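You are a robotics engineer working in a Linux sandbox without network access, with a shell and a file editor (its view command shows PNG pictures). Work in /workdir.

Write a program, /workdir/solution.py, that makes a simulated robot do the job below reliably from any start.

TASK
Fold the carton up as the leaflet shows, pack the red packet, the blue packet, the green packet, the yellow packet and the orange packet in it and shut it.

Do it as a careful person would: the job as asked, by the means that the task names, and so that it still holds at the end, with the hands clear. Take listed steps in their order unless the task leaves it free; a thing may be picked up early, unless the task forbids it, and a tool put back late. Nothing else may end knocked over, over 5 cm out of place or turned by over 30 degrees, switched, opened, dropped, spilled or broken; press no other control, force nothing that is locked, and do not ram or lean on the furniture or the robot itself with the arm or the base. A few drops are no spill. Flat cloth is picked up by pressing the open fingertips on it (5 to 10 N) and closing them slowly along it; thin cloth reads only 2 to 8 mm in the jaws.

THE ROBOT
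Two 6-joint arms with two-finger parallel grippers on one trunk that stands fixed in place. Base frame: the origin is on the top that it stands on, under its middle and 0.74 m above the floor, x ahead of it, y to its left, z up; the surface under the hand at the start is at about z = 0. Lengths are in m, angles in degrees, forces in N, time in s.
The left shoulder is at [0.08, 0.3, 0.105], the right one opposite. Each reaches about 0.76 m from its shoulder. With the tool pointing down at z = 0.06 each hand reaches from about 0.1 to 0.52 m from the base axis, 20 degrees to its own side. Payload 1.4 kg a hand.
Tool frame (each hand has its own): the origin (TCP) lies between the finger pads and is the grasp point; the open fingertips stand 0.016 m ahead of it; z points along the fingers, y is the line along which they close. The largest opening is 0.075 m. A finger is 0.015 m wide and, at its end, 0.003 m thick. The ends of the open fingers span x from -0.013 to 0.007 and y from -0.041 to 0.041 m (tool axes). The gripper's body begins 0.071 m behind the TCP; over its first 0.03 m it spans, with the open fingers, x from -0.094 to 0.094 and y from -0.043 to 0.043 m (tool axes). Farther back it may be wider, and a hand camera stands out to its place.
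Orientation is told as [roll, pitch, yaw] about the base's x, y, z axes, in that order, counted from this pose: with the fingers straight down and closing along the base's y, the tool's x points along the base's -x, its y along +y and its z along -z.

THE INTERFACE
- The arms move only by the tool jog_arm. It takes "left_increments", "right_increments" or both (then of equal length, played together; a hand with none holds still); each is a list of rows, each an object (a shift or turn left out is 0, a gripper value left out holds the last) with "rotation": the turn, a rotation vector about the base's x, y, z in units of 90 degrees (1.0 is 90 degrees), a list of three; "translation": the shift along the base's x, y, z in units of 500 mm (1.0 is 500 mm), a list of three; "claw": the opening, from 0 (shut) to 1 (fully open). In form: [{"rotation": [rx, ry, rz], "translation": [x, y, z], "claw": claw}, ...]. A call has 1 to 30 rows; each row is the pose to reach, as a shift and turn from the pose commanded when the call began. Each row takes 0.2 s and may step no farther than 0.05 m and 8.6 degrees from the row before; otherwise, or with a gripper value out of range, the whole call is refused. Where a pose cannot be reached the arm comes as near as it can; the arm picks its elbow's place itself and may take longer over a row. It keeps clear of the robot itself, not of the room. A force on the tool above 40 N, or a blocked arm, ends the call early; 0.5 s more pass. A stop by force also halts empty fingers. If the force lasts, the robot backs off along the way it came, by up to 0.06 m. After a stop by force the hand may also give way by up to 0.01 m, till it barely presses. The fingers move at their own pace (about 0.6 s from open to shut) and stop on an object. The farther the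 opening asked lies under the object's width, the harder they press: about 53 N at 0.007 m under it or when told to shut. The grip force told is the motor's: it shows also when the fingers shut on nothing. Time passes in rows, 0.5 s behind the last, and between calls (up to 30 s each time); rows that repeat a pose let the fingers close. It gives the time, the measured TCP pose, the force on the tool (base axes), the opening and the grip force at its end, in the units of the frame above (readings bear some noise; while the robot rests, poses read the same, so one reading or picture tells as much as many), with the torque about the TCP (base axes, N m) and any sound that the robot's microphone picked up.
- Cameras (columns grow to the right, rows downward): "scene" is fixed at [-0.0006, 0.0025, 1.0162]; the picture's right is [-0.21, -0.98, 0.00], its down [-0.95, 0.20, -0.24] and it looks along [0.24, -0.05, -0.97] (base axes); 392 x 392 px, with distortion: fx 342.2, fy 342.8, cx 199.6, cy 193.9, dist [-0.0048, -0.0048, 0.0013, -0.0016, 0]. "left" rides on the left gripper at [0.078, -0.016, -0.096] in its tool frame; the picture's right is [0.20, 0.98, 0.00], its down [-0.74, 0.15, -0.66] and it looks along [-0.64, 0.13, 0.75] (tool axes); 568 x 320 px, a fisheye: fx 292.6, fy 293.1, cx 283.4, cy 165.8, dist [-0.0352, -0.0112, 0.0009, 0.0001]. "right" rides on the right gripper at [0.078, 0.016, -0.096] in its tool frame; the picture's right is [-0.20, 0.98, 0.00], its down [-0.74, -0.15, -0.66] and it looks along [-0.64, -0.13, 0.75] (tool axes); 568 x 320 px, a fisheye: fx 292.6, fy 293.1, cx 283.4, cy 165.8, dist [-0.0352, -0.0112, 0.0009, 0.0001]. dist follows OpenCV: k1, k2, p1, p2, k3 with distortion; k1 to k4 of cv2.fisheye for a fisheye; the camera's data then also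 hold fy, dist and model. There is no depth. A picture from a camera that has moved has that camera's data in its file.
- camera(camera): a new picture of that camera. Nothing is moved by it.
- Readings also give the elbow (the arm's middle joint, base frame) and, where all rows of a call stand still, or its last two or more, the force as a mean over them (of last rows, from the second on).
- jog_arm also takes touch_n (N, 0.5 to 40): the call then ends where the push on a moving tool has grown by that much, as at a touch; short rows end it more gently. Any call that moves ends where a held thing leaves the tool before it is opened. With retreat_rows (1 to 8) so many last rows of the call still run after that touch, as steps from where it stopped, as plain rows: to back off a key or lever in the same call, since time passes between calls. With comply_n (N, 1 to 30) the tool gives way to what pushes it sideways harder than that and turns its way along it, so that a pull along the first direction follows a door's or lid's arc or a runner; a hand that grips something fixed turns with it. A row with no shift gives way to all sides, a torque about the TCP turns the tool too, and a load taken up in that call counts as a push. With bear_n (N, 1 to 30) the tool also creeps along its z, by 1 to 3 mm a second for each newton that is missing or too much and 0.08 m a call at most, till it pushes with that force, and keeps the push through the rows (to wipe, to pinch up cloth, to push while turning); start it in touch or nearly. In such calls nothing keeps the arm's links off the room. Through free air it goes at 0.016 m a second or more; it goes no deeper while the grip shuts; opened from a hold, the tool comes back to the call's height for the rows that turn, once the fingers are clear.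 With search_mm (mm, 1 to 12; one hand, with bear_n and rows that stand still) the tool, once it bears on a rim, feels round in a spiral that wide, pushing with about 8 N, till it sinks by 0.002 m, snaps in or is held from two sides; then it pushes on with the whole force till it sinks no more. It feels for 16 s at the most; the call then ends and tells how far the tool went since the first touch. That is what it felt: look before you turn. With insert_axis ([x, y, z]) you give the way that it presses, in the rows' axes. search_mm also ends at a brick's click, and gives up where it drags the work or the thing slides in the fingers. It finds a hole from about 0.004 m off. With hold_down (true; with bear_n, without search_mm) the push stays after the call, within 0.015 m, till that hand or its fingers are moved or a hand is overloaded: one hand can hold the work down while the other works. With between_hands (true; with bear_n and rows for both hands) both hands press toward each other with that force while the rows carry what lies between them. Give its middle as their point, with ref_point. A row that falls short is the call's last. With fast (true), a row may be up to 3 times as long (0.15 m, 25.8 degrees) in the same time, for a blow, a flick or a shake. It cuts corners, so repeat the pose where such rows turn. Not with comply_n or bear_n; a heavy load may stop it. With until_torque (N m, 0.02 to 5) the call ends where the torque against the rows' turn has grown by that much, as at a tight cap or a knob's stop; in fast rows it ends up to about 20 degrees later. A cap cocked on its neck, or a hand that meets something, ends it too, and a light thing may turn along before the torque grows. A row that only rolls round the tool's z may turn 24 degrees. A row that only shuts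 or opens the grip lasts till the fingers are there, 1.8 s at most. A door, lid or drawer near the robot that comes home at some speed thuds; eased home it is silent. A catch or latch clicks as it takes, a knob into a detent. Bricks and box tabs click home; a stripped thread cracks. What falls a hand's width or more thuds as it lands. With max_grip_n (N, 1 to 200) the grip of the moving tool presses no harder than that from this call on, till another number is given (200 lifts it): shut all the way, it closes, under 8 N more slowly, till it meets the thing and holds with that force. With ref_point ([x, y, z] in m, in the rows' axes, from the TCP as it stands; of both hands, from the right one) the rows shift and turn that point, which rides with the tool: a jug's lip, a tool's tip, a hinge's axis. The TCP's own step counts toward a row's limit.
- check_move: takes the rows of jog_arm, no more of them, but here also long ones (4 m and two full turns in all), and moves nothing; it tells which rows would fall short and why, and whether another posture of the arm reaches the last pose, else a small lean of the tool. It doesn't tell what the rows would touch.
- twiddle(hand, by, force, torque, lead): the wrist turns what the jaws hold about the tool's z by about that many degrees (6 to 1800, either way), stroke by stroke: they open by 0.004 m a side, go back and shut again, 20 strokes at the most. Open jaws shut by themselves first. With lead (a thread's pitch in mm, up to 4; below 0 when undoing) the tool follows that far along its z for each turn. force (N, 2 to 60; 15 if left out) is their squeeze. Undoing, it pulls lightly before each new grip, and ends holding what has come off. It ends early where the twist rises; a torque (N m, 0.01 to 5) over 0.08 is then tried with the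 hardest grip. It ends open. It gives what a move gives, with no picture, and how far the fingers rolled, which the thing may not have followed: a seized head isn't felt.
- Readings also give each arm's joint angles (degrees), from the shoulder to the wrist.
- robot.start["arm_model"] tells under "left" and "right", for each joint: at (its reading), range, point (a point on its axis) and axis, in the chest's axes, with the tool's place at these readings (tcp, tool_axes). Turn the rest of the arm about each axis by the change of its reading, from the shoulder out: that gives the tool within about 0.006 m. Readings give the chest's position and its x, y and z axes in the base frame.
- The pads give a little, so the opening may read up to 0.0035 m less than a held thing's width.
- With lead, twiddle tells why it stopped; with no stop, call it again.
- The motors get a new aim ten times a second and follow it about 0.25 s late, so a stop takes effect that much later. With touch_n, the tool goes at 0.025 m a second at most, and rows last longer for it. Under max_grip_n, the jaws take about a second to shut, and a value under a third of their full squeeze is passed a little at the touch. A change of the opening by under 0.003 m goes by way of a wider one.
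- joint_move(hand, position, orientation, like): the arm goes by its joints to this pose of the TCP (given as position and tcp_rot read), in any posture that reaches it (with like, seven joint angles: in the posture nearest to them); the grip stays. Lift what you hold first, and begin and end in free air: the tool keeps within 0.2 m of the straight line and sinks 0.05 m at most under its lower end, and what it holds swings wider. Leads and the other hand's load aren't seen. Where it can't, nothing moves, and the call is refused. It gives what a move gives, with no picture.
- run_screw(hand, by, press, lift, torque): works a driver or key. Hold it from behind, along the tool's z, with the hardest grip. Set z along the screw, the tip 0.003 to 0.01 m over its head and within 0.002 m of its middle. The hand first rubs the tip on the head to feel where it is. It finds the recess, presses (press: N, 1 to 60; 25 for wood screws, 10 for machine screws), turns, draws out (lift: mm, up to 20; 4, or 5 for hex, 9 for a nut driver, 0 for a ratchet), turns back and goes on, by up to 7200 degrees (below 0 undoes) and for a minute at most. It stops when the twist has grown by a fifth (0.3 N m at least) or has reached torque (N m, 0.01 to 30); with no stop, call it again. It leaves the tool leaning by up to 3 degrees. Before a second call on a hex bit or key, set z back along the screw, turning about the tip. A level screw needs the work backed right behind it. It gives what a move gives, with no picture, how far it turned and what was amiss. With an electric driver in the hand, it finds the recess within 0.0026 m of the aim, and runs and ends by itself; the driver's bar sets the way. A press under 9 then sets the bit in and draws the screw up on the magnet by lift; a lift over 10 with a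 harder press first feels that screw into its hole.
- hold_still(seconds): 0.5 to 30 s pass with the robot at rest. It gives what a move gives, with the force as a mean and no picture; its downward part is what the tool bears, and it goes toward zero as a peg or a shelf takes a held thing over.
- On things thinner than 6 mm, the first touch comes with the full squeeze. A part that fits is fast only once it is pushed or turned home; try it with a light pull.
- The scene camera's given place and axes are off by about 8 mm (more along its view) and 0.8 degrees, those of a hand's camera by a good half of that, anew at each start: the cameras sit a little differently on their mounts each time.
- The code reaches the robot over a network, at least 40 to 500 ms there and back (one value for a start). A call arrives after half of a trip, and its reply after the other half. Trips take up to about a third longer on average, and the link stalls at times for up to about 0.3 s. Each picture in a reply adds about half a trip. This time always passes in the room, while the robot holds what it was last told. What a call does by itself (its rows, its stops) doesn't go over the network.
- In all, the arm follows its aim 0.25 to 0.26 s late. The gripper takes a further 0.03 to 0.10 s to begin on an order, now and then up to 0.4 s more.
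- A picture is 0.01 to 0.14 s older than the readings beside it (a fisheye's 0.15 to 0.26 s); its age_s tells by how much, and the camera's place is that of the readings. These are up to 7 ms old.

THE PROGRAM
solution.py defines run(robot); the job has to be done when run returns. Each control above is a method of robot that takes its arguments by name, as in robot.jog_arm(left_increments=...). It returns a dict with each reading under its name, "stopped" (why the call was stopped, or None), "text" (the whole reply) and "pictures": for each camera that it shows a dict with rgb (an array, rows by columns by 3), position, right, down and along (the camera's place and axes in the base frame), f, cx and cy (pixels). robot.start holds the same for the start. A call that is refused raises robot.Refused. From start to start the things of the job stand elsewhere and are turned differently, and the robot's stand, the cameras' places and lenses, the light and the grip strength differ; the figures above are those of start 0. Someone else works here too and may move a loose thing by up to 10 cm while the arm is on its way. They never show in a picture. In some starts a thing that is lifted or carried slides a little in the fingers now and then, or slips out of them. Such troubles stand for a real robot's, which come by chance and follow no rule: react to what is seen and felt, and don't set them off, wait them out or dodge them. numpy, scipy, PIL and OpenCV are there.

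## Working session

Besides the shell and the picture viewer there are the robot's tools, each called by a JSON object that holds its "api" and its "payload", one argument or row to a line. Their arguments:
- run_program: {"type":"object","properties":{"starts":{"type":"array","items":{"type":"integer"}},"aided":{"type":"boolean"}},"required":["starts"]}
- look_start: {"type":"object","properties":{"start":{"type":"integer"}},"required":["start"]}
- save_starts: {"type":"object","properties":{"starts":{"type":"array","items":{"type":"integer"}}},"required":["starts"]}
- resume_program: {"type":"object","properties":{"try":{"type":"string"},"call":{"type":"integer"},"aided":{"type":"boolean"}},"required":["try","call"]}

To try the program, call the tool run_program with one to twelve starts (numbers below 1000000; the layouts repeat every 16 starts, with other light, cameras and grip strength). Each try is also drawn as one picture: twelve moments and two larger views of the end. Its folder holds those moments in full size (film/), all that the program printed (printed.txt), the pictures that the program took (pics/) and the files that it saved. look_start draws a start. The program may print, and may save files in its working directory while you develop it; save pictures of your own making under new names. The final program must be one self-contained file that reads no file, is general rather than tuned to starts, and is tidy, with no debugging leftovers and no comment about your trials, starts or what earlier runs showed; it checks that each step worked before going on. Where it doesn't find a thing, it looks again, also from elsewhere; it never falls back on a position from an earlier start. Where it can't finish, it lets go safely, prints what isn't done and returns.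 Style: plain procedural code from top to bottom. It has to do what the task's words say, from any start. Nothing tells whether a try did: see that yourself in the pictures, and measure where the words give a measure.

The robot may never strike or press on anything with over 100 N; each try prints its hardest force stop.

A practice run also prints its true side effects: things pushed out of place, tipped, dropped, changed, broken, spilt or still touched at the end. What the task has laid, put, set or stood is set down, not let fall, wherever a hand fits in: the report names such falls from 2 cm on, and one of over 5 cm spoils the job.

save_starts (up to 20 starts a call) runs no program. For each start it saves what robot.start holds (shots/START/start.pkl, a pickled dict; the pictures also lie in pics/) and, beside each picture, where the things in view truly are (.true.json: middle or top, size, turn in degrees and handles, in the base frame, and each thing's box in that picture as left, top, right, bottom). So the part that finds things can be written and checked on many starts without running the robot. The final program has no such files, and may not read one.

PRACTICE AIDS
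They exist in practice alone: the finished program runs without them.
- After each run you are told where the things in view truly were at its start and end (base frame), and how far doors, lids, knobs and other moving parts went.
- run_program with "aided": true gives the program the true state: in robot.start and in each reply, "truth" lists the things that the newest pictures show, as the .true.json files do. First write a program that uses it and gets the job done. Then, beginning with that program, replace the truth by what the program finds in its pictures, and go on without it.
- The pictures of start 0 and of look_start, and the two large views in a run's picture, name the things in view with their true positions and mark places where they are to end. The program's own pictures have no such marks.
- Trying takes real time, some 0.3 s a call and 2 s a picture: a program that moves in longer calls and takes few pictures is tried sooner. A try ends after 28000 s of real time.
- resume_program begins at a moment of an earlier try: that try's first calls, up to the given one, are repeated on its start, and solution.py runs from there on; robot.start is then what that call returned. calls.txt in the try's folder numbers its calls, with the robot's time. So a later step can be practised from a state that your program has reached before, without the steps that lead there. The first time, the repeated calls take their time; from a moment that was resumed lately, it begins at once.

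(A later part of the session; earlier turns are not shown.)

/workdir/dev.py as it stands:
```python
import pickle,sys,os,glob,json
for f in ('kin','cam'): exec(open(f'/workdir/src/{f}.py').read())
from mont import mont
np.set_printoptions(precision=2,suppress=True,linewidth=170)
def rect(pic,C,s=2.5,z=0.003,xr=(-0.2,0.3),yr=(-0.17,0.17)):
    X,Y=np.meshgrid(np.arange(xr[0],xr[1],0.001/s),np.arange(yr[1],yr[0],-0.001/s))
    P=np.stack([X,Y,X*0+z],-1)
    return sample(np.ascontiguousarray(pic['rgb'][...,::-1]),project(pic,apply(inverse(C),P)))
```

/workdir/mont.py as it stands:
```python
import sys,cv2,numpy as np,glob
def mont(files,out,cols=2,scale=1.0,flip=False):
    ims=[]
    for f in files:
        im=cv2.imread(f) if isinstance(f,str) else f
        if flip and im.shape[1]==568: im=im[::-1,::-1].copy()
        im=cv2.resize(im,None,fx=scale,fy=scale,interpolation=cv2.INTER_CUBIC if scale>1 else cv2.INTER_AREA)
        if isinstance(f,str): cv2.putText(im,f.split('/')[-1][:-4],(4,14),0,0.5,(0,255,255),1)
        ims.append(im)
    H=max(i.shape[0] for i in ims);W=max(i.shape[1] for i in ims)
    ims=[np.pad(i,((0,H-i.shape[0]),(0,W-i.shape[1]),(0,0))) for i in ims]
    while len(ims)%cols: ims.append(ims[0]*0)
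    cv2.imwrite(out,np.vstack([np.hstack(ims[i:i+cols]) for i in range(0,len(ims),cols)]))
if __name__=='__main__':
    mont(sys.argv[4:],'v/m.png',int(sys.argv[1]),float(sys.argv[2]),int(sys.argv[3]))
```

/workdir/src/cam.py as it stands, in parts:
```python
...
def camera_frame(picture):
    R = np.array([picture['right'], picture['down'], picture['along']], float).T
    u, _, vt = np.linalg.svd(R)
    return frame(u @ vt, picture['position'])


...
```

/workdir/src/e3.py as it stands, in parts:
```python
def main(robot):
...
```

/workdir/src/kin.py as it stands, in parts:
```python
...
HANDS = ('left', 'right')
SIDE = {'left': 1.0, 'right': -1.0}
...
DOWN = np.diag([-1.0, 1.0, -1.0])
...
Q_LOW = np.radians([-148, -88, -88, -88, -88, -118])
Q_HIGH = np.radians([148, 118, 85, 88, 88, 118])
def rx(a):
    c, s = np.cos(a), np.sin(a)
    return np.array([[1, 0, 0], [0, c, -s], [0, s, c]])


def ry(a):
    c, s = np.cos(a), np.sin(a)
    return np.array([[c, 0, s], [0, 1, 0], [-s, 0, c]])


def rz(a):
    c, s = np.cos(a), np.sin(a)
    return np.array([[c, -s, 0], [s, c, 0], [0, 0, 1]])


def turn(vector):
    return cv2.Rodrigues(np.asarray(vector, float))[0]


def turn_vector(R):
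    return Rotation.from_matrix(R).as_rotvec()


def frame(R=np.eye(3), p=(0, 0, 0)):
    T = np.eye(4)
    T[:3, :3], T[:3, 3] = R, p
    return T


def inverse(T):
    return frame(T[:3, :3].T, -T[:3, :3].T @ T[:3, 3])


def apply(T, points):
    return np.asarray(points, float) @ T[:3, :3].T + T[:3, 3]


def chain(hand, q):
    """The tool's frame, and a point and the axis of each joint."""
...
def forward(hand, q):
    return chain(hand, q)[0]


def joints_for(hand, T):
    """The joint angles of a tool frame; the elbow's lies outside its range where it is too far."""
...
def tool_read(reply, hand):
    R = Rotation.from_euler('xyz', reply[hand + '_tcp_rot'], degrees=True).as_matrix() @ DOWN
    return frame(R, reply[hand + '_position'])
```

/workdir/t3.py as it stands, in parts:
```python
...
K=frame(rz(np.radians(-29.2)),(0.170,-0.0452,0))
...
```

{"api": "run_program", "payload": {
  "starts": [0,3,12],
  "aided": true
}}

```text
start 0: the program ran to its end; ended at 142 s after 66 calls; force stops 0; side effects: none; picture: runs/005_start0/film.png
truly, at the start (base frame, m): carton middle [0.17, -0.045, 0.002], turned -119.0 degrees; red packet middle [0.272, 0.208, 0.019], turned 167.0 degrees; carton inside top [0.172, -0.046, 0.003], turned -119.0 degrees; blue packet middle [0.343, 0.248, 0.018], turned 167.0 degrees; green packet middle [0.297, 0.315, 0.019], turned 167.0 degrees; yellow packet middle [0.265, -0.42, 0.018], turned 93.0 degrees; orange packet middle [0.343, -0.375, 0.018], turned 93.0 degrees; left order board middle [0.314, 0.255, 0.005], turned 77.0 degrees; carton lid flap middle [0.391, -0.169, 0.002], turned to 0.0 degrees (shut 90.0, open 0.0); right order board middle [0.304, -0.398, 0.005], turned 3.0 degrees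; carton right lid wing middle [0.271, -0.226, 0.002], turned to 0.0 degrees (shut 90.0, open 0.0); carton lid middle [0.322, -0.13, 0.002], turned to -0.0 degrees (shut 90.0, open 0.0); carton right back ear middle [0.19, -0.192, 0.002], turned to 0.0 degrees (shut 90.0, open 0.0); carton back wall middle [0.248, -0.089, 0.002], turned to -0.0 degrees (shut 90.0, open 0.0); carton left lid wing middle [0.377, -0.036, 0.002], turned to 0.0 degrees (shut 90.0, open 0.0); orange t-shirt middle [0.411, 0.579, 0.035], its own corners (two of the hem, then the upper outer ends) [[0.383, 0.545, 0.006], [0.394, 0.603, 0.005], [0.379, 0.665, 0.005], [0.448, 0.531, 0.005]], the middle of its top edge [0.427, 0.635, 0.026], 20% lying open
truly, at the end (base frame, m): carton middle [0.17, -0.045, 0.002], turned -119.0 degrees; red packet middle [0.272, 0.208, 0.019], turned 167.0 degrees; carton inside top [0.172, -0.046, 0.003], turned -119.0 degrees; blue packet middle [0.343, 0.248, 0.018], turned 167.0 degrees; green packet middle [0.297, 0.315, 0.019], turned 167.0 degrees; yellow packet middle [0.265, -0.42, 0.018], turned 93.0 degrees; orange packet middle [0.343, -0.375, 0.018], turned 93.0 degrees; carton back wall middle [0.248, -0.089, 0.002], turned to -0.0 degrees (shut 90.0, open 0.0); dish cloth middle [0.116, 0.594, 0.0], its own corners [[-0.011, 0.724, 0.001], [-0.016, 0.475, 0.001], [0.237, 0.468, 0.001], [0.241, 0.717, 0.001]], 100% lying open; carton left side middle [0.228, 0.059, 0.002], turned to 0.0 degrees (shut 90.0, open 0.0); carton left back ear middle [0.306, 0.015, 0.002], turned to 0.0 degrees (shut 90.0, open 0.0); carton lid middle [0.322, -0.13, 0.002], turned to -0.0 degrees (shut 90.0, open 0.0); carton front wall middle [0.092, -0.002, 0.002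], turned to -0.0 degrees (shut 90.0, open 0.0); carton right side middle [0.112, -0.149, 0.002], turned to 0.0 degrees (shut 90.0, open 0.0); carton right back ear middle [0.19, -0.192, 0.002], turned to 0.0 degrees (shut 90.0, open 0.0); carton wall top middle [0.07, 0.011, 0.002], turned to -0.0 degrees (shut 90.0, open 0.0)
truly, parts that move: carton lid flap turns from 90 (shut) to 0 (open) degrees: 0 at the start, 0 to 0 on the way, 0 at the end; carton right lid wing turns from 90 (shut) to 0 (open) degrees: 0 at the start, 0 to 0 on the way, 0 at the end; carton lid turns from 90 (shut) to 0 (open) degrees: -0 at the start, -0 to -0 on the way, -0 at the end; carton right back ear turns from 90 (shut) to 0 (open) degrees: 0 at the start, 0 to 0 on the way, 0 at the end; carton back wall turns from 90 (shut) to 0 (open) degrees: -0 at the start, -0 to -0 on the way, -0 at the end; carton left lid wing turns from 90 (shut) to 0 (open) degrees: 0 at the start, 0 to 0 on the way, 0 at the end; carton left front ear turns from 90 (shut) to 0 (open) degrees: -0 at the start, -0 to -0 on the way, -0 at the end; carton right side turns from 90 (shut) to 0 (open) degrees: 0 at the start, 0 to 0 on the way, 0 at the end
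6 -5.1 -2.6 -3.8  6.5  3.7] err [ 0.8  1.2  0.8  1.5 -1.1 -0.7] [ -6.7  -6.9 -10.9] [-0.4, 0.2, -2.5] None
left 7 real 4.5 dq [ 6.3 -0.4 -2.  -2.1 -7.3  0.3] err [-0.4  1.3  1.3  0.9  0.9 -0.4] [ -1.4  -8.2 -13.9] [0.8, 0.5, -2.7] None
right 7 real 4.5 dq [ 6.3 -0.4 -2.  -2.1 -7.3  0.3] err [-0.5  1.5  1.   1.6  1.2 -0.7] [ -6.2  -7.5 -13.6] [0.9, -1.1, -1.9] None
left 7 real 3.6 dq [-6.   5.9  6.6  8.   8.2 -4.2] err [ 0.6 -1.  -0.6 -1.1 -1.   0.9] [1.4 7.9 5.2] [-0.7, 0.0, 2.1] None
right 7 real 3.6 dq [-6.   5.9  6.6  8.   8.2 -4.2] err [ 0.3 -0.3 -1.6 -1.  -1.2  0.7] [9.5 7.3 6.1] [-0.4, 0.3, 0.9] None
left 4 real 2.6 dq [ 5.6 -6.3 -5.2  0.3 -5.8  4.2] err [ 0.   1.   1.2 -0.8  1.1 -0.3] [-3.1 -0.6 -8.8] [2.0, -0.8, -1.4] None
right 4 real 2.6 dq [ 5.6 -6.3 -5.2  0.3 -5.8  4.2] err [-0.5  1.3  1.  -1.3  1.1 -1. ] [ 0.4  2.  -9. ] [0.9, -0.5, -2.1] None
left 20 real 6.9 dq [  23.2   13.   -10.3    4.2    3.1 -123.3] err [-0.6 -0.8  0.9 -0.7 -0.9  1. ] [ 5.5 -0.4  0.3] [2.6, -3.6, -1.2] None
right 20 real 6.9 dq [  15.5   13.   -10.3    4.2    3.1 -123.3] err [-0.6 -1.1  1.3 -1.1 -0.9  1.2] [ 3.7 -4.1 -0.3] [-0.7, -3.5, -2.4] None
left 4 real 2.7 dq [ 1.1  2.  -2.4  3.8 -2.4  3. ] err [-0.5 -1.4  1.7 -1.2  1.1 -0.6] [ 0.3 -2.4 -1.9] [2.4, -4.0, -1.9] None
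right 4 real 2.7 dq [ 1.1  2.  -2.4  3.8 -2.4  3. ] err [-0.4 -1.1  1.4 -1.2  1.1 -0.9] [-1.  -0.7 -1.9] [-1.7, -3.8, -2.3] None
left 4 real 3.2 dq [-2.3 -3.9  4.8 -7.7  4.9 -6. ] err [ 0.6  1.4 -1.   1.1 -1.3  0.9] [ 0.5  0.  -1.5] [-2.4, 4.1, 2.0] None
right 4 real 3.2 dq [-2.3 -3.9  4.8 -7.7  4.9 -6. ] err [ 0.7  1.9 -1.6  1.6 -1.3  1.1] [-0.   0.5 -0.9] [0.9, 5.0, 2.0] None
left 7 real 3.7 dq [-0.   0.8 -3.9  1.8 -7.6  4.5] err [ 0.4  0.6  1.  -0.6  1.1 -0.6] [-4.6 -1.4 -8.1] [-0.7, -0.8, -2.8] None
right 7 real 3.7 dq [-0.   0.8 -3.9  1.8 -7.6  4.5] err [ 0.4  1.   0.9 -0.1  1.  -0.8] [-4.8  0.5 -9.7] [0.4, -0.8, -2.6] None
left 7 real 3.2 dq [ 2.3  2.3  3.1  4.  10.4 -3. ] err [-0.4 -1.3 -0.7 -1.  -1.2  0.8] [2.7 7.4 8.6] [1.6, -0.4, 2.5] None
right 7 real 3.2 dq [ 2.3  2.3  3.1  4.  10.4 -3. ] err [-0.3 -1.  -0.7 -1.4 -1.2  1.2] [6.8 5.7 7. ] [1.2, -0.1, 1.6] None
left 4 real 2.5 dq [-2.3 -2.3 -2.7 -4.5 -8.9  6. ] err [ 0.3  0.9  1.2  1.   1.3 -0.8] [ -2.2  -8.7 -10.2] [-1.0, -1.2, -1.9] None
right 4 real 2.5 dq [-2.3 -2.3 -2.7 -4.5 -8.9  6. ] err [ 0.5  1.2  1.3  1.3  1.1 -1. ] [ -8.2  -5.9 -11.6] [-0.8, 0.3, -2.0] None
still [ 0.3  0.9  1.2  1.   1.1 -0.6]
still [ 0.5  1.2  1.1  1.4  1.1 -0.9]

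start 3: the program ran to its end; ended at 129 s after 66 calls; force stops 0; side effects: none; picture: runs/005_start3/film.png
truly, at the start (base frame, m): carton middle [0.185, 0.024, 0.002], turned -78.0 degrees; red packet middle [0.404, 0.298, 0.019], turned -106.0 degrees; blue packet middle [0.368, 0.371, 0.018], turned -106.0 degrees; green packet middle [0.298, 0.329, 0.019], turned -106.0 degrees; yellow packet middle [0.288, -0.279, 0.018], turned -33.0 degrees; orange packet middle [0.277, -0.368, 0.018], turned -33.0 degrees; left order board middle [0.36, 0.342, 0.005], turned 164.0 degrees; right order board middle [0.282, -0.324, 0.005], turned -123.0 degrees; carton left lid wing middle [0.334, 0.167, 0.002], turned to 0.0 degrees (shut 90.0, open 0.0); carton left back ear middle [0.247, 0.159, 0.002], turned to 0.0 degrees (shut 90.0, open 0.0); carton lid flap middle [0.432, 0.076, 0.002], turned to 0.0 degrees (shut 90.0, open 0.0); carton lid middle [0.354, 0.06, 0.002], turned to -0.0 degrees (shut 90.0, open 0.0); carton right back ear middle [0.296, -0.074, 0.002], turned to 0.0 degrees (shut 90.0, open 0.0); carton right lid wing middle [0.379, -0.046, 0.002], turned to 0.0 degrees (shut 90.0, open 0.0); carton right side middle [0.209, -0.093, 0.002], turned to 0.0 degrees (shut 90.0, open 0.0); carton back wall middle [0.272, 0.042, 0.002], turned to -0.0 degrees (shut 90.0, open 0.0)
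truly, at the end (base frame, m): carton middle [0.185, 0.024, 0.002], turned -78.0 degrees; red packet middle [0.404, 0.298, 0.019], turned -106.0 degrees; carton inside top [0.186, 0.024, 0.003], turned -78.0 degrees; blue packet middle [0.368, 0.371, 0.018], turned -106.0 degrees; green packet middle [0.298, 0.329, 0.019], turned -106.0 degrees; yellow packet middle [0.288, -0.279, 0.018], turned -33.0 degrees; orange packet middle [0.277, -0.368, 0.018], turned -33.0 degrees; carton right side middle [0.209, -0.093, 0.002], turned to 0.0 degrees (shut 90.0, open 0.0); carton right back ear middle [0.296, -0.074, 0.002], turned to 0.0 degrees (shut 90.0, open 0.0); carton right front ear middle [0.12, -0.112, 0.002], turned to -0.0 degrees (shut 90.0, open 0.0); carton back wall middle [0.272, 0.042, 0.002], turned to -0.0 degrees (shut 90.0, open 0.0); carton front wall middle [0.097, 0.005, 0.002], turned to -0.0 degrees (shut 90.0, open 0.0); dish cloth middle [0.116, 0.694, 0.0], its own corners [[-0.011, 0.824, 0.001], [-0.016, 0.575, 0.001], [0.237, 0.568, 0.001], [0.241, 0.817, 0.001]], 100% lying open; carton wall top middle [0.072, 0.0, 0.002], turned to -0.0 degrees (shut 90.0, open 0.0); carton right lid wing middle [0.379, -0.046, 0.002], turned to 0.0 degrees (shut 90.0, open 0.0); carton inner wall middle [0.047, -0.005, 0.002], turned to 0.0 degrees (shut 90.0, open 0.0)
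truly, parts that move: carton left lid wing turns from 90 (shut) to 0 (open) degrees: 0 at the start, 0 to 0 on the way, 0 at the end; carton left back ear turns from 90 (shut) to 0 (open) degrees: 0 at the start, 0 to 0 on the way, 0 at the end; carton lid flap turns from 90 (shut) to 0 (open) degrees: 0 at the start, 0 to 0 on the way, 0 at the end; carton lid turns from 90 (shut) to 0 (open) degrees: -0 at the start, -0 to -0 on the way, -0 at the end; carton right back ear turns from 90 (shut) to 0 (open) degrees: 0 at the start, 0 to 0 on the way, 0 at the end; carton right lid wing turns from 90 (shut) to 0 (open) degrees: 0 at the start, 0 to 0 on the way, 0 at the end; carton right side turns from 90 (shut) to 0 (open) degrees: 0 at the start, 0 to 0 on the way, 0 at the end; carton back wall turns from 90 (shut) to 0 (open) degrees: -0 at the start, -0 to -0 on the way, -0 at the end
-6.6 -5.1 -2.6 -3.8  6.5  3.7] err [ 0.6  1.   1.2  1.  -1.2 -0.8] [ -5.5  -7.6 -12. ] [-0.5, 0.1, -1.0] None
left 7 real 4.0 dq [ 6.3 -0.4 -2.  -2.1 -7.3  0.3] err [-0.4  1.1  1.3  1.2  1.2 -0.7] [ -2.1  -9.3 -12.9] [1.1, -0.3, -1.7] None
right 7 real 4.0 dq [ 6.3 -0.4 -2.  -2.1 -7.3  0.3] err [-0.5  1.4  1.1  1.2  0.9 -0.6] [ -5.3  -6.9 -13.3] [1.7, -1.4, -2.9] None
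left 7 real 3.5 dq [-6.   5.9  6.6  8.   8.2 -4.2] err [ 0.3 -0.9 -0.7 -0.9 -1.3  0.8] [3.2 6.9 4.8] [-1.1, -0.6, 0.3] None
right 7 real 3.5 dq [-6.   5.9  6.6  8.   8.2 -4.2] err [ 0.5 -0.7 -0.9 -0.9 -1.1  0.9] [6.3 5.7 5. ] [0.0, 0.2, 1.0] None
left 4 real 2.4 dq [ 5.6 -6.3 -5.2  0.3 -5.8  4.2] err [-0.6  0.8  1.3 -1.2  1.5 -1. ] [-1.3  0.  -8.5] [0.0, -0.1, -2.2] None
right 4 real 2.4 dq [ 5.6 -6.3 -5.2  0.3 -5.8  4.2] err [-0.6  0.7  1.2 -0.9  1.1 -1. ] [-0.8 -0.8 -7.8] [0.7, -0.2, -1.7] None
left 20 real 7.4 dq [  23.2   13.   -10.3    4.2    3.1 -123.3] err [-0.3 -0.8  0.9 -0.7 -1.1  1.3] [ 4.6 -0.8  0.4] [1.3, -3.9, -3.1] None
right 20 real 7.4 dq [  15.5   13.   -10.3    4.2    3.1 -123.3] err [-0.5 -0.9  1.4 -1.1 -0.9  1.1] [ 2.9 -4.  -1.1] [-1.5, -4.1, -2.9] None
left 4 real 3.0 dq [ 1.1  2.  -2.4  3.8 -2.4  3. ] err [-0.5 -0.9  1.  -1.   1.1 -1.2] [-0.3 -0.3 -1.4] [1.2, -3.4, -1.7] None
right 4 real 3.0 dq [ 1.1  2.  -2.4  3.8 -2.4  3. ] err [-0.5 -1.3  1.5 -1.3  1.1 -0.8] [-1.  -1.1 -1.7] [-0.6, -4.0, -2.0] None
left 4 real 2.2 dq [-2.3 -3.9  4.8 -7.7  4.9 -6. ] err [ 0.4  1.2 -0.9  1.1 -1.3  1. ] [ 1.4 -0.4 -0.7] [-1.6, 3.6, 1.4] None
right 4 real 2.2 dq [-2.3 -3.9  4.8 -7.7  4.9 -6. ] err [ 0.4  1.5 -1.2  1.3 -1.   0.8] [ 0.4 -0.2 -1. ] [0.4, 3.7, 1.5] None
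left 7 real 3.1 dq [-0.   0.8 -3.9  1.8 -7.6  4.5] err [ 0.2  0.5  0.8 -0.6  1.4 -1.2] [-4.3 -0.7 -7.1] [0.2, -1.6, -1.9] None
right 7 real 3.1 dq [-0.   0.8 -3.9  1.8 -7.6  4.5] err [ 0.4  0.7  1.3 -0.3  0.9 -0.7] [-4.7 -0.5 -9.7] [-0.8, -1.6, -2.5] None
left 7 real 3.0 dq [ 2.3  2.3  3.1  4.  10.4 -3. ] err [-0.4 -1.  -0.6 -1.  -1.3  1.1] [3.  6.9 6.8] [0.5, -0.1, 1.5] None
right 7 real 3.0 dq [ 2.3  2.3  3.1  4.  10.4 -3. ] err [-0.4 -1.  -0.9 -1.1 -1.   0.8] [6.7 5.1 7.7] [1.4, 0.0, 2.6] None
left 4 real 2.7 dq [-2.3 -2.3 -2.7 -4.5 -8.9  6. ] err [ 0.3  1.3  1.3  1.   1.3 -1. ] [ -2.1  -8.7 -12.2] [-0.2, 0.0, -2.1] None
right 4 real 2.7 dq [-2.3 -2.3 -2.7 -4.5 -8.9  6. ] err [ 0.4  1.2  0.9  1.2  0.9 -0.6] [-6.7 -5.1 -9.8] [-0.7, -0.5, -2.8] None
still [ 0.2  1.2  1.2  0.9  1.3 -0.8]
still [ 0.4  1.1  0.9  1.2  0.8 -0.6]

start 12: the program ran to its end; ended at 139 s after 66 calls; force stops 0; side effects: none; picture: runs/005_start12/film.png
truly, at the start (base frame, m): carton middle [0.163, 0.011, 0.002], turned -101.0 degrees; red packet middle [0.307, 0.41, 0.019], turned -23.0 degrees; blue packet middle [0.231, 0.383, 0.018], turned -23.0 degrees; green packet middle [0.264, 0.309, 0.019], turned -23.0 degrees; yellow packet middle [0.248, -0.343, 0.018], turned 118.0 degrees; orange packet middle [0.299, -0.27, 0.018], turned 118.0 degrees; right order board middle [0.273, -0.306, 0.005], turned 28.0 degrees; left order board middle [0.258, 0.371, 0.005], turned -113.0 degrees; carton right lid wing middle [0.317, -0.128, 0.002], turned to 0.0 degrees (shut 90.0, open 0.0); carton left lid wing middle [0.356, 0.085, 0.002], turned to 0.0 degrees (shut 90.0, open 0.0); carton left back ear middle [0.272, 0.111, 0.002], turned to 0.0 degrees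 (shut 90.0, open 0.0); carton right back ear middle [0.229, -0.122, 0.002], turned to 0.0 degrees (shut 90.0, open 0.0); carton lid flap middle [0.412, -0.035, 0.002], turned to 0.0 degrees (shut 90.0, open 0.0); carton left side middle [0.185, 0.128, 0.002], turned to 0.0 degrees (shut 90.0, open 0.0); carton leaflet middle [0.562, -0.045, 0.133], turned -100.0 degrees; carton lid middle [0.334, -0.021, 0.002], turned to -0.0 degrees (shut 90.0, open 0.0)
truly, at the end (base frame, m): carton middle [0.163, 0.011, 0.002], turned -101.0 degrees; red packet middle [0.307, 0.41, 0.019], turned -23.0 degrees; carton inside top [0.165, 0.01, 0.003], turned -101.0 degrees; blue packet middle [0.231, 0.383, 0.018], turned -23.0 degrees; green packet middle [0.264, 0.309, 0.019], turned -23.0 degrees; yellow packet middle [0.248, -0.343, 0.018], turned 118.0 degrees; carton back wall middle [0.251, -0.006, 0.002], turned to -0.0 degrees (shut 90.0, open 0.0); carton right back ear middle [0.229, -0.122, 0.002], turned to 0.0 degrees (shut 90.0, open 0.0); carton right side middle [0.142, -0.107, 0.002], turned to 0.0 degrees (shut 90.0, open 0.0); carton right lid wing middle [0.317, -0.128, 0.002], turned to 0.0 degrees (shut 90.0, open 0.0); carton lid middle [0.334, -0.021, 0.002], turned to -0.0 degrees (shut 90.0, open 0.0); dish cloth middle [0.116, 0.694, 0.0], its own corners [[-0.011, 0.824, 0.001], [-0.016, 0.575, 0.001], [0.237, 0.568, 0.001], [0.241, 0.817, 0.001]], 100% lying open; carton front wall middle [0.076, 0.027, 0.002], turned to -0.0 degrees (shut 90.0, open 0.0); carton right front ear middle [0.051, -0.09, 0.002], turned to -0.0 degrees (shut 90.0, open 0.0); carton left back ear middle [0.272, 0.111, 0.002], turned to 0.0 degrees (shut 90.0, open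 0.0); carton wall top middle [0.05, 0.032, 0.002], turned to -0.0 degrees (shut 90.0, open 0.0)
truly, parts that move: carton right lid wing turns from 90 (shut) to 0 (open) degrees: 0 at the start, 0 to 0 on the way, 0 at the end; carton left lid wing turns from 90 (shut) to 0 (open) degrees: 0 at the start, 0 to 0 on the way, 0 at the end; carton left back ear turns from 90 (shut) to 0 (open) degrees: 0 at the start, 0 to 0 on the way, 0 at the end; carton right back ear turns from 90 (shut) to 0 (open) degrees: 0 at the start, 0 to 0 on the way, 0 at the end; carton lid flap turns from 90 (shut) to 0 (open) degrees: 0 at the start, 0 to 0 on the way, 0 at the end; carton left side turns from 90 (shut) to 0 (open) degrees: 0 at the start, 0 to 0 on the way, 0 at the end; carton lid turns from 90 (shut) to 0 (open) degrees: -0 at the start, -0 to -0 on the way, -0 at the end; carton right side turns from 90 (shut) to 0 (open) degrees: 0 at the start, 0 to 0 on the way, 0 at the end
.6 -5.1 -2.6 -3.8  6.5  3.7] err [ 0.3  1.3  1.   1.  -1.1 -1. ] [ -4.1  -7.4 -12. ] [-1.0, 0.7, -1.5] None
left 7 real 3.4 dq [ 6.3 -0.4 -2.  -2.1 -7.3  0.3] err [-0.3  1.3  0.9  1.5  0.9 -0.8] [ -1.7  -9.2 -12.6] [0.9, 0.4, -2.2] None
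right 7 real 3.4 dq [ 6.3 -0.4 -2.  -2.1 -7.3  0.3] err [-0.5  1.5  1.   1.3  1.  -0.8] [ -5.4  -6.8 -13.4] [1.5, -0.8, -2.4] None
left 7 real 4.4 dq [-6.   5.9  6.6  8.   8.2 -4.2] err [ 0.5 -1.  -0.7 -1.3 -1.   0.8] [2.4 8.9 5.2] [-0.8, -0.5, 1.6] None
right 7 real 4.4 dq [-6.   5.9  6.6  8.   8.2 -4.2] err [ 0.5 -0.7 -1.  -1.1 -1.1  0.8] [6.9 6.4 5.6] [-0.7, 0.9, 1.4] None
left 4 real 2.4 dq [ 5.6 -6.3 -5.2  0.3 -5.8  4.2] err [-0.2  1.3  0.8 -1.1  1.  -0.6] [-1.7  1.8 -8.6] [1.1, 0.5, -1.5] None
right 4 real 2.4 dq [ 5.6 -6.3 -5.2  0.3 -5.8  4.2] err [-0.7  0.8  1.2 -1.1  1.3 -1. ] [-0.4  0.3 -8.1] [1.0, -0.7, -2.4] None
left 20 real 7.3 dq [  23.2   13.   -10.3    4.2    3.1 -123.3] err [-0.4 -1.1  1.4 -1.4 -0.9  1.3] [ 4.  -0.3 -0.5] [1.2, -3.5, -3.8] None
right 20 real 7.3 dq [  15.5   13.   -10.3    4.2    3.1 -123.3] err [-0.4 -1.1  1.2 -1.1 -0.9  1.5] [ 2.8 -3.3  0.1] [-0.8, -4.3, -2.8] None
left 4 real 2.8 dq [ 1.1  2.  -2.4  3.8 -2.4  3. ] err [-0.5 -0.9  1.1 -1.3  0.9 -1.1] [ 0.1  0.7 -1.6] [2.3, -3.7, -3.3] None
right 4 real 2.8 dq [ 1.1  2.  -2.4  3.8 -2.4  3. ] err [-0.6 -1.3  1.3 -1.3  1.1 -1.2] [ 0.  -0.6 -0.9] [-0.3, -3.9, -2.0] None
left 4 real 1.8 dq [-2.3 -3.9  4.8 -7.7  4.9 -6. ] err [ 0.3  1.5 -1.4  1.7 -0.8  0.5] [ 1.  -0.9 -0.3] [-2.2, 5.0, 2.5] None
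right 4 real 1.8 dq [-2.3 -3.9  4.8 -7.7  4.9 -6. ] err [ 0.6  1.3 -0.7  1.1 -1.2  1.1] [-0.7 -1.5 -2.1] [0.9, 4.3, 1.3] None
left 7 real 3.3 dq [-0.   0.8 -3.9  1.8 -7.6  4.5] err [ 0.3  0.8  1.2  0.2  1.  -0.8] [-2.2 -4.9 -9.8] [0.1, -1.1, -1.7] None
right 7 real 3.3 dq [-0.   0.8 -3.9  1.8 -7.6  4.5] err [ 0.3  0.5  1.  -0.7  1.  -1.2] [-3.2  1.7 -7.2] [-1.3, -0.4, -1.8] None
left 7 real 3.9 dq [ 2.3  2.3  3.1  4.  10.4 -3. ] err [-0.4 -1.  -1.  -1.1 -0.9  0.9] [1.4 8.8 8.1] [0.7, -0.3, 1.3] None
right 7 real 3.9 dq [ 2.3  2.3  3.1  4.  10.4 -3. ] err [-0.5 -1.1 -0.7 -1.4 -1.1  1.2] [7.2 5.2 6.9] [0.3, -0.5, 0.8] None
left 4 real 3.3 dq [-2.3 -2.3 -2.7 -4.5 -8.9  6. ] err [ 0.5  1.3  1.4  1.3  1.2 -0.9] [ -2.4 -10.3 -12.5] [-0.4, -1.0, -2.2] None
right 4 real 3.3 dq [-2.3 -2.3 -2.7 -4.5 -8.9  6. ] err [ 0.   1.3  1.2  1.2  1.3 -1.3] [ -6.3  -6.5 -11.8] [0.6, 0.9, -1.8] None
still [ 0.4  1.3  1.3  1.2  1.2 -0.7]
still [-0.   1.1  1.3  1.1  1.3 -1.1]
```

```bash
cd /workdir; ls runs; grep -B2 -A1 still runs/005*/printed.txt | head -20
```

```text
002_start0
003_start0
004_start7
005_start0
005_start12
005_start3
runs/005_start0/printed.txt-left 4 real 3.5 dq [-0.6 -3.5  6.  -0.7 -0.4 -1.4] err [ 0.2  0.8 -0.7 -0.7 -0.6  0.6] [-0.2  4.8  2.6] [-1.8, 2.4, 1.4] None
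runs/005_start0/printed.txt-right 4 real 3.5 dq [-0.6 -3.5  6.  -0.7 -0.4 -1.4] err [ 0.5  1.  -1.3 -0.4 -0.8  1.1] [3.2 4.7 4.7] [1.2, 2.7, 1.0] None
runs/005_start0/printed.txt:still [ 0.2  0.8 -0.7 -0.6 -0.6  0.5]
runs/005_start0/printed.txt:still [ 0.5  1.  -1.2 -0.4 -0.8  1.1]
runs/005_start0/printed.txt-left 10 real 3.9 dq [  6.7  38.5 -42.3  30.7 -48.5 -26.6] err [-0.6 -1.3  1.6 -1.4  1.3  0.5] [ 0.5 -2.4 -2.5] [2.6, -4.0, -3.0] None
--
runs/005_start0/printed.txt-left 4 real 2.8 dq [-0.7 -1.3 -0.4  2.3 -7.6  1.6] err [-0.2  0.1 -0.3 -0.9  1.2 -1.1] [-2.7  3.7 -0.7] [1.6, 0.7, -0.6] None
runs/005_start0/printed.txt-right 4 real 2.8 dq [-0.7 -1.3 -0.4  2.3 -7.6  1.6] err [ 0.1  0.2 -0.3 -1.4  1.3 -1. ] [-0.5  7.3 -1.6] [0.9, 1.2, 1.4] None
runs/005_start0/printed.txt:still [-0.1  0.2 -0.3 -0.8  1.  -0.9]
runs/005_start0/printed.txt:still [ 0.1  0.2 -0.3 -1.3  1.2 -1. ]
runs/005_start0/printed.txt-left 7 real 4.5 dq [  8.8 -32.4  33.9 -38.8   1.3  17.8] err [-0.7  1.3 -1.1  1.3 -0.5 -1. ] [ 5.6  0.5 -2.1] [0.5, 3.3, 1.7] None
--
runs/005_start0/printed.txt-left 4 real 2.2 dq [ 1.3  2.8  1.9  1.4 -6.6  3. ] err [-0.4 -0.9 -0.7 -1.5  1.3 -0.9] [-0.9  6.8 13. ] [0.4, -0.1, 1.9] None
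runs/005_start0/printed.txt-right 4 real 2.2 dq [ 1.3  2.8  1.9  1.4 -6.6  3. ] err [-0.4 -1.2 -0.8 -1.2  1.2 -1.2] [ 4.4  4.2 14.2] [0.1, 0.0, 1.2] None
runs/005_start0/printed.txt:still [-0.3 -0.9 -0.7 -1.4  1.  -0.6]
runs/005_start0/printed.txt:still [-0.4 -1.2 -0.7 -1.3  1.1 -1.2]
runs/005_start0/printed.txt-left 6 real 3.4 dq [ 12.5  -3.   17.2 -32.2 -28.8  34.2] err [-0.5  1.3 -0.8  1.5  1.2 -1.1] [ 0.8 -1.3 -7.5] [0.3, 4.8, 0.6] None
--
runs/005_start0/printed.txt-left 4 real 2.5 dq [-2.3 -2.3 -2.7 -4.5 -8.9  6. ] err [ 0.3  0.9  1.2  1.   1.3 -0.8] [ -2.2  -8.7 -10.2] [-1.0, -1.2, -1.9] None
runs/005_start0/printed.txt-right 4 real 2.5 dq [-2.3 -2.3 -2.7 -4.5 -8.9  6. ] err [ 0.5  1.2  1.3  1.3  1.1 -1. ] [ -8.2  -5.9 -11.6] [-0.8, 0.3, -2.0] None
```

```bash
cd /workdir; cat > t10.py <<'E'
from dev import *
def grav(h,q):
    T,P,A=chain(h,q)
    m=[((P[1]+P[2])/2,1.47,2),((P[2]+P[3])/2,0.98,3),((P[3]+P[4])/2+0.06*A[4],0.47,4),(P[4],0.4,5),(apply(T,(-.044,0,-.08)),0.55,6)]
    return np.array([sum(np.cross(c-P[j],(0,0,-9.81*w))@A[j] for c,w,k in m if k>j) for j in range(6)])
rows=[]
for d in sorted(glob.glob('runs/005*')):
    prev={}
    for l in pickle.load(open(d+'/log.pkl','rb')):
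        for h in l[1]:
            q=joints_for(h,tool_read(l[2],h));c=joints_for(h,l[1][h][-1])
            if h in prev: rows.append((d[-2:]+h,np.degrees(q-prev[h]),np.degrees(c-q),grav(h,q),len(l[1][h]),q))
            prev[h]=q
ids=np.array([r[0] for r in rows]);DQ,E,G,N,Q=[np.array([r[i] for r in rows]) for i in range(1,6)]
for j in range(6):
    m=(abs(DQ[:,j])>0.7)&(abs(E[:,j])<3);s=np.sign(DQ[m,j]);g=G[m,j]
    A=np.c_[s,s*abs(g),g,s*0+1,np.clip(DQ[m,j]/N[m],-3,3)];x=np.linalg.lstsq(A,E[m,j],rcond=None)[0];e=E[m,j]-A@x
    print(j,m.sum(),x.round(3),'std',e.std().round(2),'g',g.min().round(1),g.max().round(1),[ (e*s)[ids[m]==i].mean().round(2).item() for i in np.unique(ids)])
E
python3 t10.py
```

```text
0 326 [ 0.47  0.    0.    0.04 -0.04] std 0.2 g 0.0 0.0 [-0.0, 0.0, 0.04, 0.07, -0.08, -0.02]
1 267 [ 0.55  0.11 -0.   -0.14 -0.02] std 0.26 g 0.1 7.3 [-0.05, 0.07, 0.08, 0.01, -0.07, -0.03]
2 272 [-0.01  0.2   0.08 -0.58  0.02] std 0.25 g 4.8 6.0 [-0.02, -0.09, -0.0, 0.13, -0.05, 0.04]
3 300 [ 1.04  0.17 -0.05 -0.    0.1 ] std 0.29 g 0.1 1.3 [0.15, 0.08, -0.15, 0.1, -0.06, -0.11]
4 306 [ 0.94  0.39  0.26 -0.04  0.14] std 0.25 g -0.2 0.2 [-0.1, -0.02, 0.01, 0.08, 0.1, -0.06]
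5 298 [ 0.83 -0.   -0.    0.04  0.09] std 0.23 g -0.0 0.0 [-0.07, 0.12, -0.16, 0.06, 0.12, -0.05]
```

```bash
cd /workdir; cat > src/mot.py <<'E'


# ---------------------------------------------------------------- moving the soft arms
STIFFNESS = np.array([80.0, 80, 80, 10, 10, 10])
TIP = np.array([0.0015, 0.0, 0.016])
OPENING = 0.075
arms = {hand: {} for hand in HANDS}
world = {}


class Trouble(Exception):
    pass


def note(*words):
    pass


def take_reply(reply):
    world['reply'] = reply
    world['heard'] = world.get('heard', '') + str(reply.get('sound', ''))
    for hand in HANDS:
        arms[hand]['read'] = joints_for(hand, tool_read(reply, hand))
    return reply


def tool(hand):
    """Where the tool truly is, by the readings and the calibration."""
    return forward(hand, arms[hand]['read'] + arms[hand]['offset'])


def tip(hand):
    return apply(tool(hand), TIP)


def jacobian(hand, q):
    T, points, axes = chain(hand, q)
    return np.cross(axes, apply(T, TIP) - points).T


def friction(q):
    """How far each joint trails its aim while it moves."""
    return np.radians([0.45, 0.55 + 0.11 * abs(5.4 + 8.1 * np.sin(q[1])), 1.07, 1.12, 1.0, 0.85])


def blend(A, B, share):
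    R = turn(share * turn_vector(B[:3, :3] @ A[:3, :3].T)) @ A[:3, :3]
    return frame(R, apply(A, TIP) * (1 - share) + apply(B, TIP) * share - R @ TIP)


def apart(A, B):
    return np.linalg.norm(A[:3, 3] - B[:3, 3]), np.degrees(np.linalg.norm(turn_vector(A[:3, :3] @ B[:3, :3].T)))


def take_over(hand):
    """Make the arm's aim known again by sending it to where it stands."""
    arm = arms[hand]
    T = forward(hand, np.clip(arm['read'], Q_LOW + 0.02, Q_HIGH - 0.02))
    angles = Rotation.from_matrix(T[:3, :3] @ DOWN).as_euler('xyz', degrees=True)
    try:
        take_reply(world['robot'].joint_move(hand=hand, position=T[:3, 3].tolist(), orientation=angles.tolist()))
    except world['robot'].Refused as e:
        note('refused', e)
    arm.update(sent=joints_for(hand, T), way=np.zeros(6), aim=tool(hand), force=np.zeros(3))


def send(tracks, **options):
    """Play rows of (joint aims, claw) for one or both hands."""
    rows = {hand: [] for hand in tracks}
    last = {hand: arms[hand]['sent'] for hand in tracks}
    for step in zip(*tracks.values()):
        step = {hand: (np.clip(q, Q_LOW + 0.01, Q_HIGH - 0.01), claw) for hand, (q, claw) in zip(tracks, step)}
        gaps = np.array([apart(forward(hand, last[hand]), forward(hand, step[hand][0])) for hand in tracks])
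        parts = int((gaps / (0.045, 8.0)).max()) + 1
        for hand, (q, claw) in step.items():
            rows[hand] += [(last[hand] + (q - last[hand]) * (i + 1) / parts, claw) for i in range(parts)]
            last[hand] = q
    for first in range(0, len(next(iter(rows.values()))), 30):
        arguments = {}
        for hand in tracks:
            start = forward(hand, arms[hand]['sent'])
            arguments[hand + '_increments'] = []
            for q, claw in rows[hand][first:first + 30]:
                T = forward(hand, q)
                arguments[hand + '_increments'].append({
                    'translation': ((T - start)[:3, 3] / 0.5).tolist(),
                    'rotation': (turn_vector(T[:3, :3] @ start[:3, :3].T) / (np.pi / 2)).tolist(),
                    'claw': float(claw)})
                arms[hand]['sent'] = q
        reply = take_reply(world['robot'].jog_arm(**arguments, **options))
        if reply['stopped'] or 'out of reach' in reply['text']:
            for hand in tracks:
                take_over(hand)
            return False
    return True


def pose(T=None, claw=None, force=None, pace=0.02, rows=1):
    """One stop on a hand's way: tool frame, claw, the force it bears on with, and the way per row."""
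    return dict(aim=T, claw=claw, force=force, pace=pace, rows=rows)


def move(tight=None, options=None, **ways):
    """Lead the hands through their stops; the k-th stops of both hands are reached together."""
    tracks = {hand: [] for hand in ways}
    ways = {hand: way if isinstance(way, list) else [way] for hand, way in ways.items()}
    for k in range(max(map(len, ways.values()))):
        stops, count = {}, 1
        for hand, way in ways.items():
            stop = dict(way[k] if k < len(way) else pose())
            if stop['force'] is None and stop['aim'] is not None:
                stop['force'] = np.zeros(3)
            stops[hand] = stop = {key: arms[hand][key] if value is None else value for key, value in stop.items()}
            far, turned = apart(arms[hand]['aim'], stop['aim'])
            count = max(count, stop['rows'], int(max(far / stop['pace'], turned / 7.0)) + 1)
        for hand, stop in stops.items():
            arm = arms[hand]
            before = joints_for(hand, arm['aim'])
            for share in np.arange(1, count + 1) / count:
                q = joints_for(hand, blend(arm['aim'], stop['aim'], share))
                if (q < Q_LOW - 0.03).any() or (q > Q_HIGH + 0.03).any():
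                    raise Trouble('the %s arm does not reach there' % hand + str(np.degrees(q)))
                force = arm['force'] * (1 - share) + np.asarray(stop['force']) * share
                arm['way'] = np.clip(arm['way'] + (q - before) / np.radians(0.15), -1, 1)
                lead = arm['way'] * friction(q) + np.radians([0, -0.14, -0.15, 0, 0, 0])
                aim = q - arm['offset'] + lead + jacobian(hand, q).T @ force / STIFFNESS
                tracks[hand].append((aim, arm['claw'] + (stop['claw'] - arm['claw']) * share))
                before = q
            arm.update(aim=stop['aim'], claw=stop['claw'], force=np.asarray(stop['force'], float))
    for track in tracks.values():
        track.append(track[-1])
    done = send(tracks, **(options or {}))
    if done and tight:
        settle(list(ways), tight)
    return done


def settle(hands, tolerance):
    """Take out what friction has left between the free hands and their aims."""
    for _ in range(3):
        tracks = {}
        for hand in hands:
            arm = arms[hand]
            if not arm['force'].any() and np.linalg.norm(tip(hand) - apply(arm['aim'], TIP)) > tolerance:
                q = joints_for(hand, arm['aim']) - arm['offset']
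                miss = np.clip(q - arm['read'], -0.03, 0.03)
                counts = np.abs(miss) * np.linalg.norm(jacobian(hand, q), axis=0) > 0.4 * tolerance
                onward = np.sign(miss) * (arm['sent'] - arm['read']) > 0.4 * friction(q)
                aim = np.where(onward, arm['sent'] + miss, q + np.sign(miss) * friction(q) * 0.9)
                arm['way'] = np.where(counts, np.sign(miss), arm['way'])
                tracks[hand] = [(np.where(counts, aim, arm['sent']), arm['claw'])]
        if not tracks or not send(tracks):
            return
E
cat > src/dev1.py <<'E'

import pickle, time
np.set_printoptions(precision=1,suppress=True,linewidth=170)
LOG=[]; TRUE={}; NOTES=open('notes.txt','w')
def note(*w): print(*w,file=NOTES,flush=True)
class Spy:
    def __init__(s,r): s.r=r; s.Refused=r.Refused; s.start=r.start; s.n=0
    def __getattr__(s,name):
        def call(**kw):
            r=getattr(s.r,name)(**kw); s.n+=1
            for t in r.get('truth',[]): TRUE[t['name'].replace('carton ','')]=dict(t,n=s.n)
            for l in r['text'].split('\n'):
                if not l.startswith(('left_','right_','chest','clock','taken')) and 'joints allow' not in l: note('   !',s.n,name,l)
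            return r
        return call
SHORT={'left side':'LS','right side':'RS','left front ear':'LF','right front ear':'RF','left back ear':'LB','right back ear':'RB','front wall':'F','wall top':'T','inner wall':'I','back wall':'B','lid':'L','lid flap':'P','left lid wing':'LW','right lid wing':'RW'}
def true_box():
    c=TRUE['carton'];a=np.radians(c['yaw']+90)
    return frame(rz(a),c['centre'][:2]+[0])
def say(label=''):
    n=world['robot'].n;B=inverse(true_box());r=world['reply'];c=TRUE['carton']
    note(n,label,'box',c['centre'],c['yaw']+90,c['tilt'],' '.join('%s=%.0f'%(SHORT[k],t['now']) for k,t in sorted(TRUE.items()) if k in SHORT and t['n']==n and abs(t['now'])>.5),
      *['| %s %s e%s f%s w%.0f'%(h[0],apply(B,tip(h))*1000,(tip(h)-apply(arms[h]['aim'],TIP))*1000,np.array(r[h+'_ft_force']).round().astype(int),r[h+'_gripper_width']*1000) for h in HANDS])
def snap(*cams):
  for cam in cams:
    r=world['robot'].camera(camera=cam)
    LOG.append((cam,r['pictures'][cam],{h:dict(a) for h,a in arms.items()},r.get('truth'),world['robot'].n))
def at(p,yaw=0,pitch=0,roll=0,finger=0,B=None):
    B=world['box'] if B is None else B
    R=B[:3,:3]@rz(np.radians(yaw))@rx(np.radians(roll))@ry(np.radians(pitch))@DOWN
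    return frame(R,apply(B,np.array(p)/1000)-R@(TIP+[0,finger/1000,0]))
def run(robot):
    world['robot']=Spy(robot); take_reply(robot.start if 'clock' in robot.start else robot.hold_still(seconds=0.5))
    for t in robot.start.get('truth',[]): TRUE[t['name'].replace('carton ','')]=dict(t,n=0)
    for h in HANDS:
        a=arms[h];a.update(offset=np.radians(OFF[h]),sent=a['read'],way=np.zeros(6),force=np.zeros(3),claw=min(1,max(0,world['reply'][h+'_gripper_width']/OPENING)));a['aim']=tool(h)
        if world['reply']['clock']>0: take_over(h)
    world['box']=true_box()
    try: main()
    finally: pickle.dump(LOG,open('log.pkl','wb'))
E
cat > t11.py <<'E'
from dev import *
from t3 import L,K
from scipy.optimize import least_squares
poses=pickle.load(open('v/poses4.pkl','rb'))
def vec(T): return np.r_[T[:3,3]*1000,np.degrees(turn_vector(T[:3,:3]))]
def fr(x): return frame(turn(np.radians(x[3:])),np.array(x[:3])/1000)
M={'left':fr([78.2,-16.27,-96.15,-34.35,-27.95,74.67]),'right':fr([78.2,16.27,-96.15,-29.5,-36.25,96.8])}
X={'left':[ 1.16,-1.52,3.89,0.19,0.16,0.07],'right':[ 6.54,-0.29,-8.02,-0.21,0.25,0.55]}
tp=frame(np.eye(3),(0,0,.016))
for h in HANDS:
    x=np.array(X[h]);Mt=frame(turn(np.radians(x[3:]))@M[h][:3,:3],M[h][:3,3]+x[:3]/1000)
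    D=[(joints_for(h,camera_frame(l[2])@inverse(M[h])),K@C) for l,C in zip(L,poses) if l[1]==h]
    def res(x): return np.concatenate([vec(inverse(forward(h,q+np.radians(x[:6])))@C@inverse(tp@fr(x[6:12])@inverse(tp)@Mt))*[1,1,1,3,3,3] for q,C in D]+[x[6:12]*3,x[:6]*.3])
    s=least_squares(res,np.zeros(12));print(h,s.x.round(2).tolist(),s.cost)
E
python3 t11.py
```

```text
left [-0.47, 0.48, -0.47, 0.37, 2.69, 0.2, -0.38, 0.15, 0.04, -0.09, 0.57, -0.12] 41.910515342433605
right [0.58, 0.69, -1.06, 1.02, -1.37, -0.15, -0.68, 0.13, -0.02, -0.13, -0.2, -0.1] 21.284097787170857
```

```bash
cd /workdir; cat > src/off0.py <<'E'
OFF={'left':[-0.47, 0.48, -0.47, 0.37, 2.69, 0.2],'right':[0.58, 0.69, -1.06, 1.02, -1.37, -0.15]}
E
cat > src/e4.py <<'E'
def main():
    def hold(h,z,B=None): return at((30,SIDE[h]*115,z),-SIDE[h]*55,-20,B=B)
    move(**{h:[pose(hold(h,90),0,pace=.04),pose(hold(h,15))] for h in HANDS}); say('above')
    move(**{h:pose(hold(h,5),force=(0,0,-6),rows=2) for h in HANDS}); say('pressed')
    G=frame(np.eye(3),(0.215,-0.04,0))
    W={}
    for h in HANDS:
        d=(hold(h,5,G)-hold(h,5))[:3,3];f=d/np.linalg.norm(d)*3+(0,0,-6)
        W[h]=[pose(force=f),pose(hold(h,5,G),force=f,pace=.01),pose(force=(0,0,-5),rows=2),pose(hold(h,40,G))]
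    move(**W); say('dragged'); snap('scene')
    world['box']=true_box()
    sp=lambda y,z: at((0,y,z),0,0,-35,37.5)
    move(left=[pose(sp(152,40),1),pose(sp(152,10))],right=pose(at((0,-60,12),70,-35))); say('above')
    settle(HANDS,.001); say('settled')
    move(left=pose(sp(152,1.5),force=(0,0,-2),rows=2),right=pose(at((0,-60,6),70,-35),force=(0,0,-12),rows=2)); say('down'); snap('left','right')
    move(left=pose(sp(141.5,1.5),force=(0,-4,-2),rows=4)); say('in'); snap('left')
    for a in (10,20,35,50):
        c,s=np.cos(np.radians(a)),np.sin(np.radians(a))
        move(left=pose(sp(96.5+45*c,1.5+45*s),force=(0,-3*c,-3*s+.5),rows=3)); say('arc %d'%a)
    snap('left','right')
    move(left=pose(sp(160,30),rows=3)); say('off')
    take_reply(world['robot'].hold_still(seconds=5)); say('still')
E
cat src/kin.py src/mot.py src/dev1.py src/off0.py src/e4.py > solution.py
cat > last.sh <<'E'
R=$(ls -dt runs/* | head -1); echo $R; cat $R/notes.txt; tail -n 8 $R/printed.txt
python3 mont.py ${1:-3} ${2:-1} 1 $(ls $R/pics/*.png | grep -v /000_)
E
```

```text
(no output)
```

{"api": "run_program", "payload": {
  "starts": [0],
  "aided": true
}}

```text
start 0: the program ran to its end; ended at 37 s after 22 calls; force stops 0; side effects: none; picture: runs/006_start0/film.png
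truly, at the start (base frame, m): carton middle [0.17, -0.045, 0.002], turned -119.0 degrees; red packet middle [0.272, 0.208, 0.019], turned 167.0 degrees; carton inside top [0.172, -0.046, 0.003], turned -119.0 degrees; blue packet middle [0.343, 0.248, 0.018], turned 167.0 degrees; green packet middle [0.297, 0.315, 0.019], turned 167.0 degrees; yellow packet middle [0.265, -0.42, 0.018], turned 93.0 degrees; orange packet middle [0.343, -0.375, 0.018], turned 93.0 degrees; left order board middle [0.314, 0.255, 0.005], turned 77.0 degrees; carton lid flap middle [0.391, -0.169, 0.002], turned to 0.0 degrees (shut 90.0, open 0.0); right order board middle [0.304, -0.398, 0.005], turned 3.0 degrees; carton right lid wing middle [0.271, -0.226, 0.002], turned to 0.0 degrees (shut 90.0, open 0.0); carton lid middle [0.322, -0.13, 0.002], turned to -0.0 degrees (shut 90.0, open 0.0); carton right back ear middle [0.19, -0.192, 0.002], turned to 0.0 degrees (shut 90.0, open 0.0); carton back wall middle [0.248, -0.089, 0.002], turned to -0.0 degrees (shut 90.0, open 0.0); carton left lid wing middle [0.377, -0.036, 0.002], turned to 0.0 degrees (shut 90.0, open 0.0); orange t-shirt middle [0.411, 0.579, 0.035], its own corners (two of the hem, then the upper outer ends) [[0.383, 0.545, 0.006], [0.394, 0.603, 0.005], [0.379, 0.665, 0.005], [0.448, 0.531, 0.005]], the middle of its top edge [0.427, 0.635, 0.026], 20% lying open
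truly, at the end (base frame, m): carton middle [0.204, -0.037, 0.002], turned -101.0 degrees; red packet middle [0.272, 0.208, 0.019], turned 167.0 degrees; carton inside top [0.206, -0.038, 0.003], turned -101.0 degrees; blue packet middle [0.343, 0.248, 0.018], turned 167.0 degrees; green packet middle [0.297, 0.315, 0.019], turned 167.0 degrees; yellow packet middle [0.265, -0.42, 0.018], turned 93.0 degrees; orange packet middle [0.343, -0.375, 0.018], turned 93.0 degrees; carton right side middle [0.181, -0.154, 0.002], turned to -0.0 degrees (shut 90.0, open 0.0); carton left side middle [0.227, 0.08, 0.002], turned to -0.0 degrees (shut 90.0, open 0.0); carton right back ear middle [0.268, -0.171, 0.002], turned to 0.2 degrees (shut 90.0, open 0.0); carton right front ear middle [0.091, -0.136, 0.002], turned to 0.4 degrees (shut 90.0, open 0.0); carton left front ear middle [0.137, 0.097, 0.002], turned to 0.3 degrees (shut 90.0, open 0.0); carton left back ear middle [0.314, 0.062, 0.002], turned to 0.5 degrees (shut 90.0, open 0.0); carton back wall middle [0.292, -0.055, 0.002], turned to -0.0 degrees (shut 90.0, open 0.0); carton front wall middle [0.116, -0.02, 0.002], turned to 0.2 degrees (shut 90.0, open 0.0); carton wall top middle [0.091, -0.015, 0.002], turned to -0.0 degrees (shut 90.0, open 0.0)
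truly, parts that move: carton lid flap turns from 90 (shut) to 0 (open) degrees: 0 at the start, 0 to 0 on the way, 0 at the end; carton right lid wing turns from 90 (shut) to 0 (open) degrees: 0 at the start, 0 to 0 on the way, 0 at the end; carton lid turns from 90 (shut) to 0 (open) degrees: -0 at the start, -0 to -0 on the way, 0 at the end; carton right back ear turns from 90 (shut) to 0 (open) degrees: 0 at the start, 0 to 0.2 on the way, 0.2 at the end; carton back wall turns from 90 (shut) to 0 (open) degrees: -0 at the start, -0 to -0 on the way, -0 at the end; carton left lid wing turns from 90 (shut) to 0 (open) degrees: 0 at the start, 0 to 0 on the way, 0 at the end; carton left side turns from 90 (shut) to 0 (open) degrees: 0 at the start, 0 to 0 on the way, -0 at the end; carton right side turns from 90 (shut) to 0 (open) degrees: 0 at the start, -0.1 to 0 on the way, -0 at the end
```

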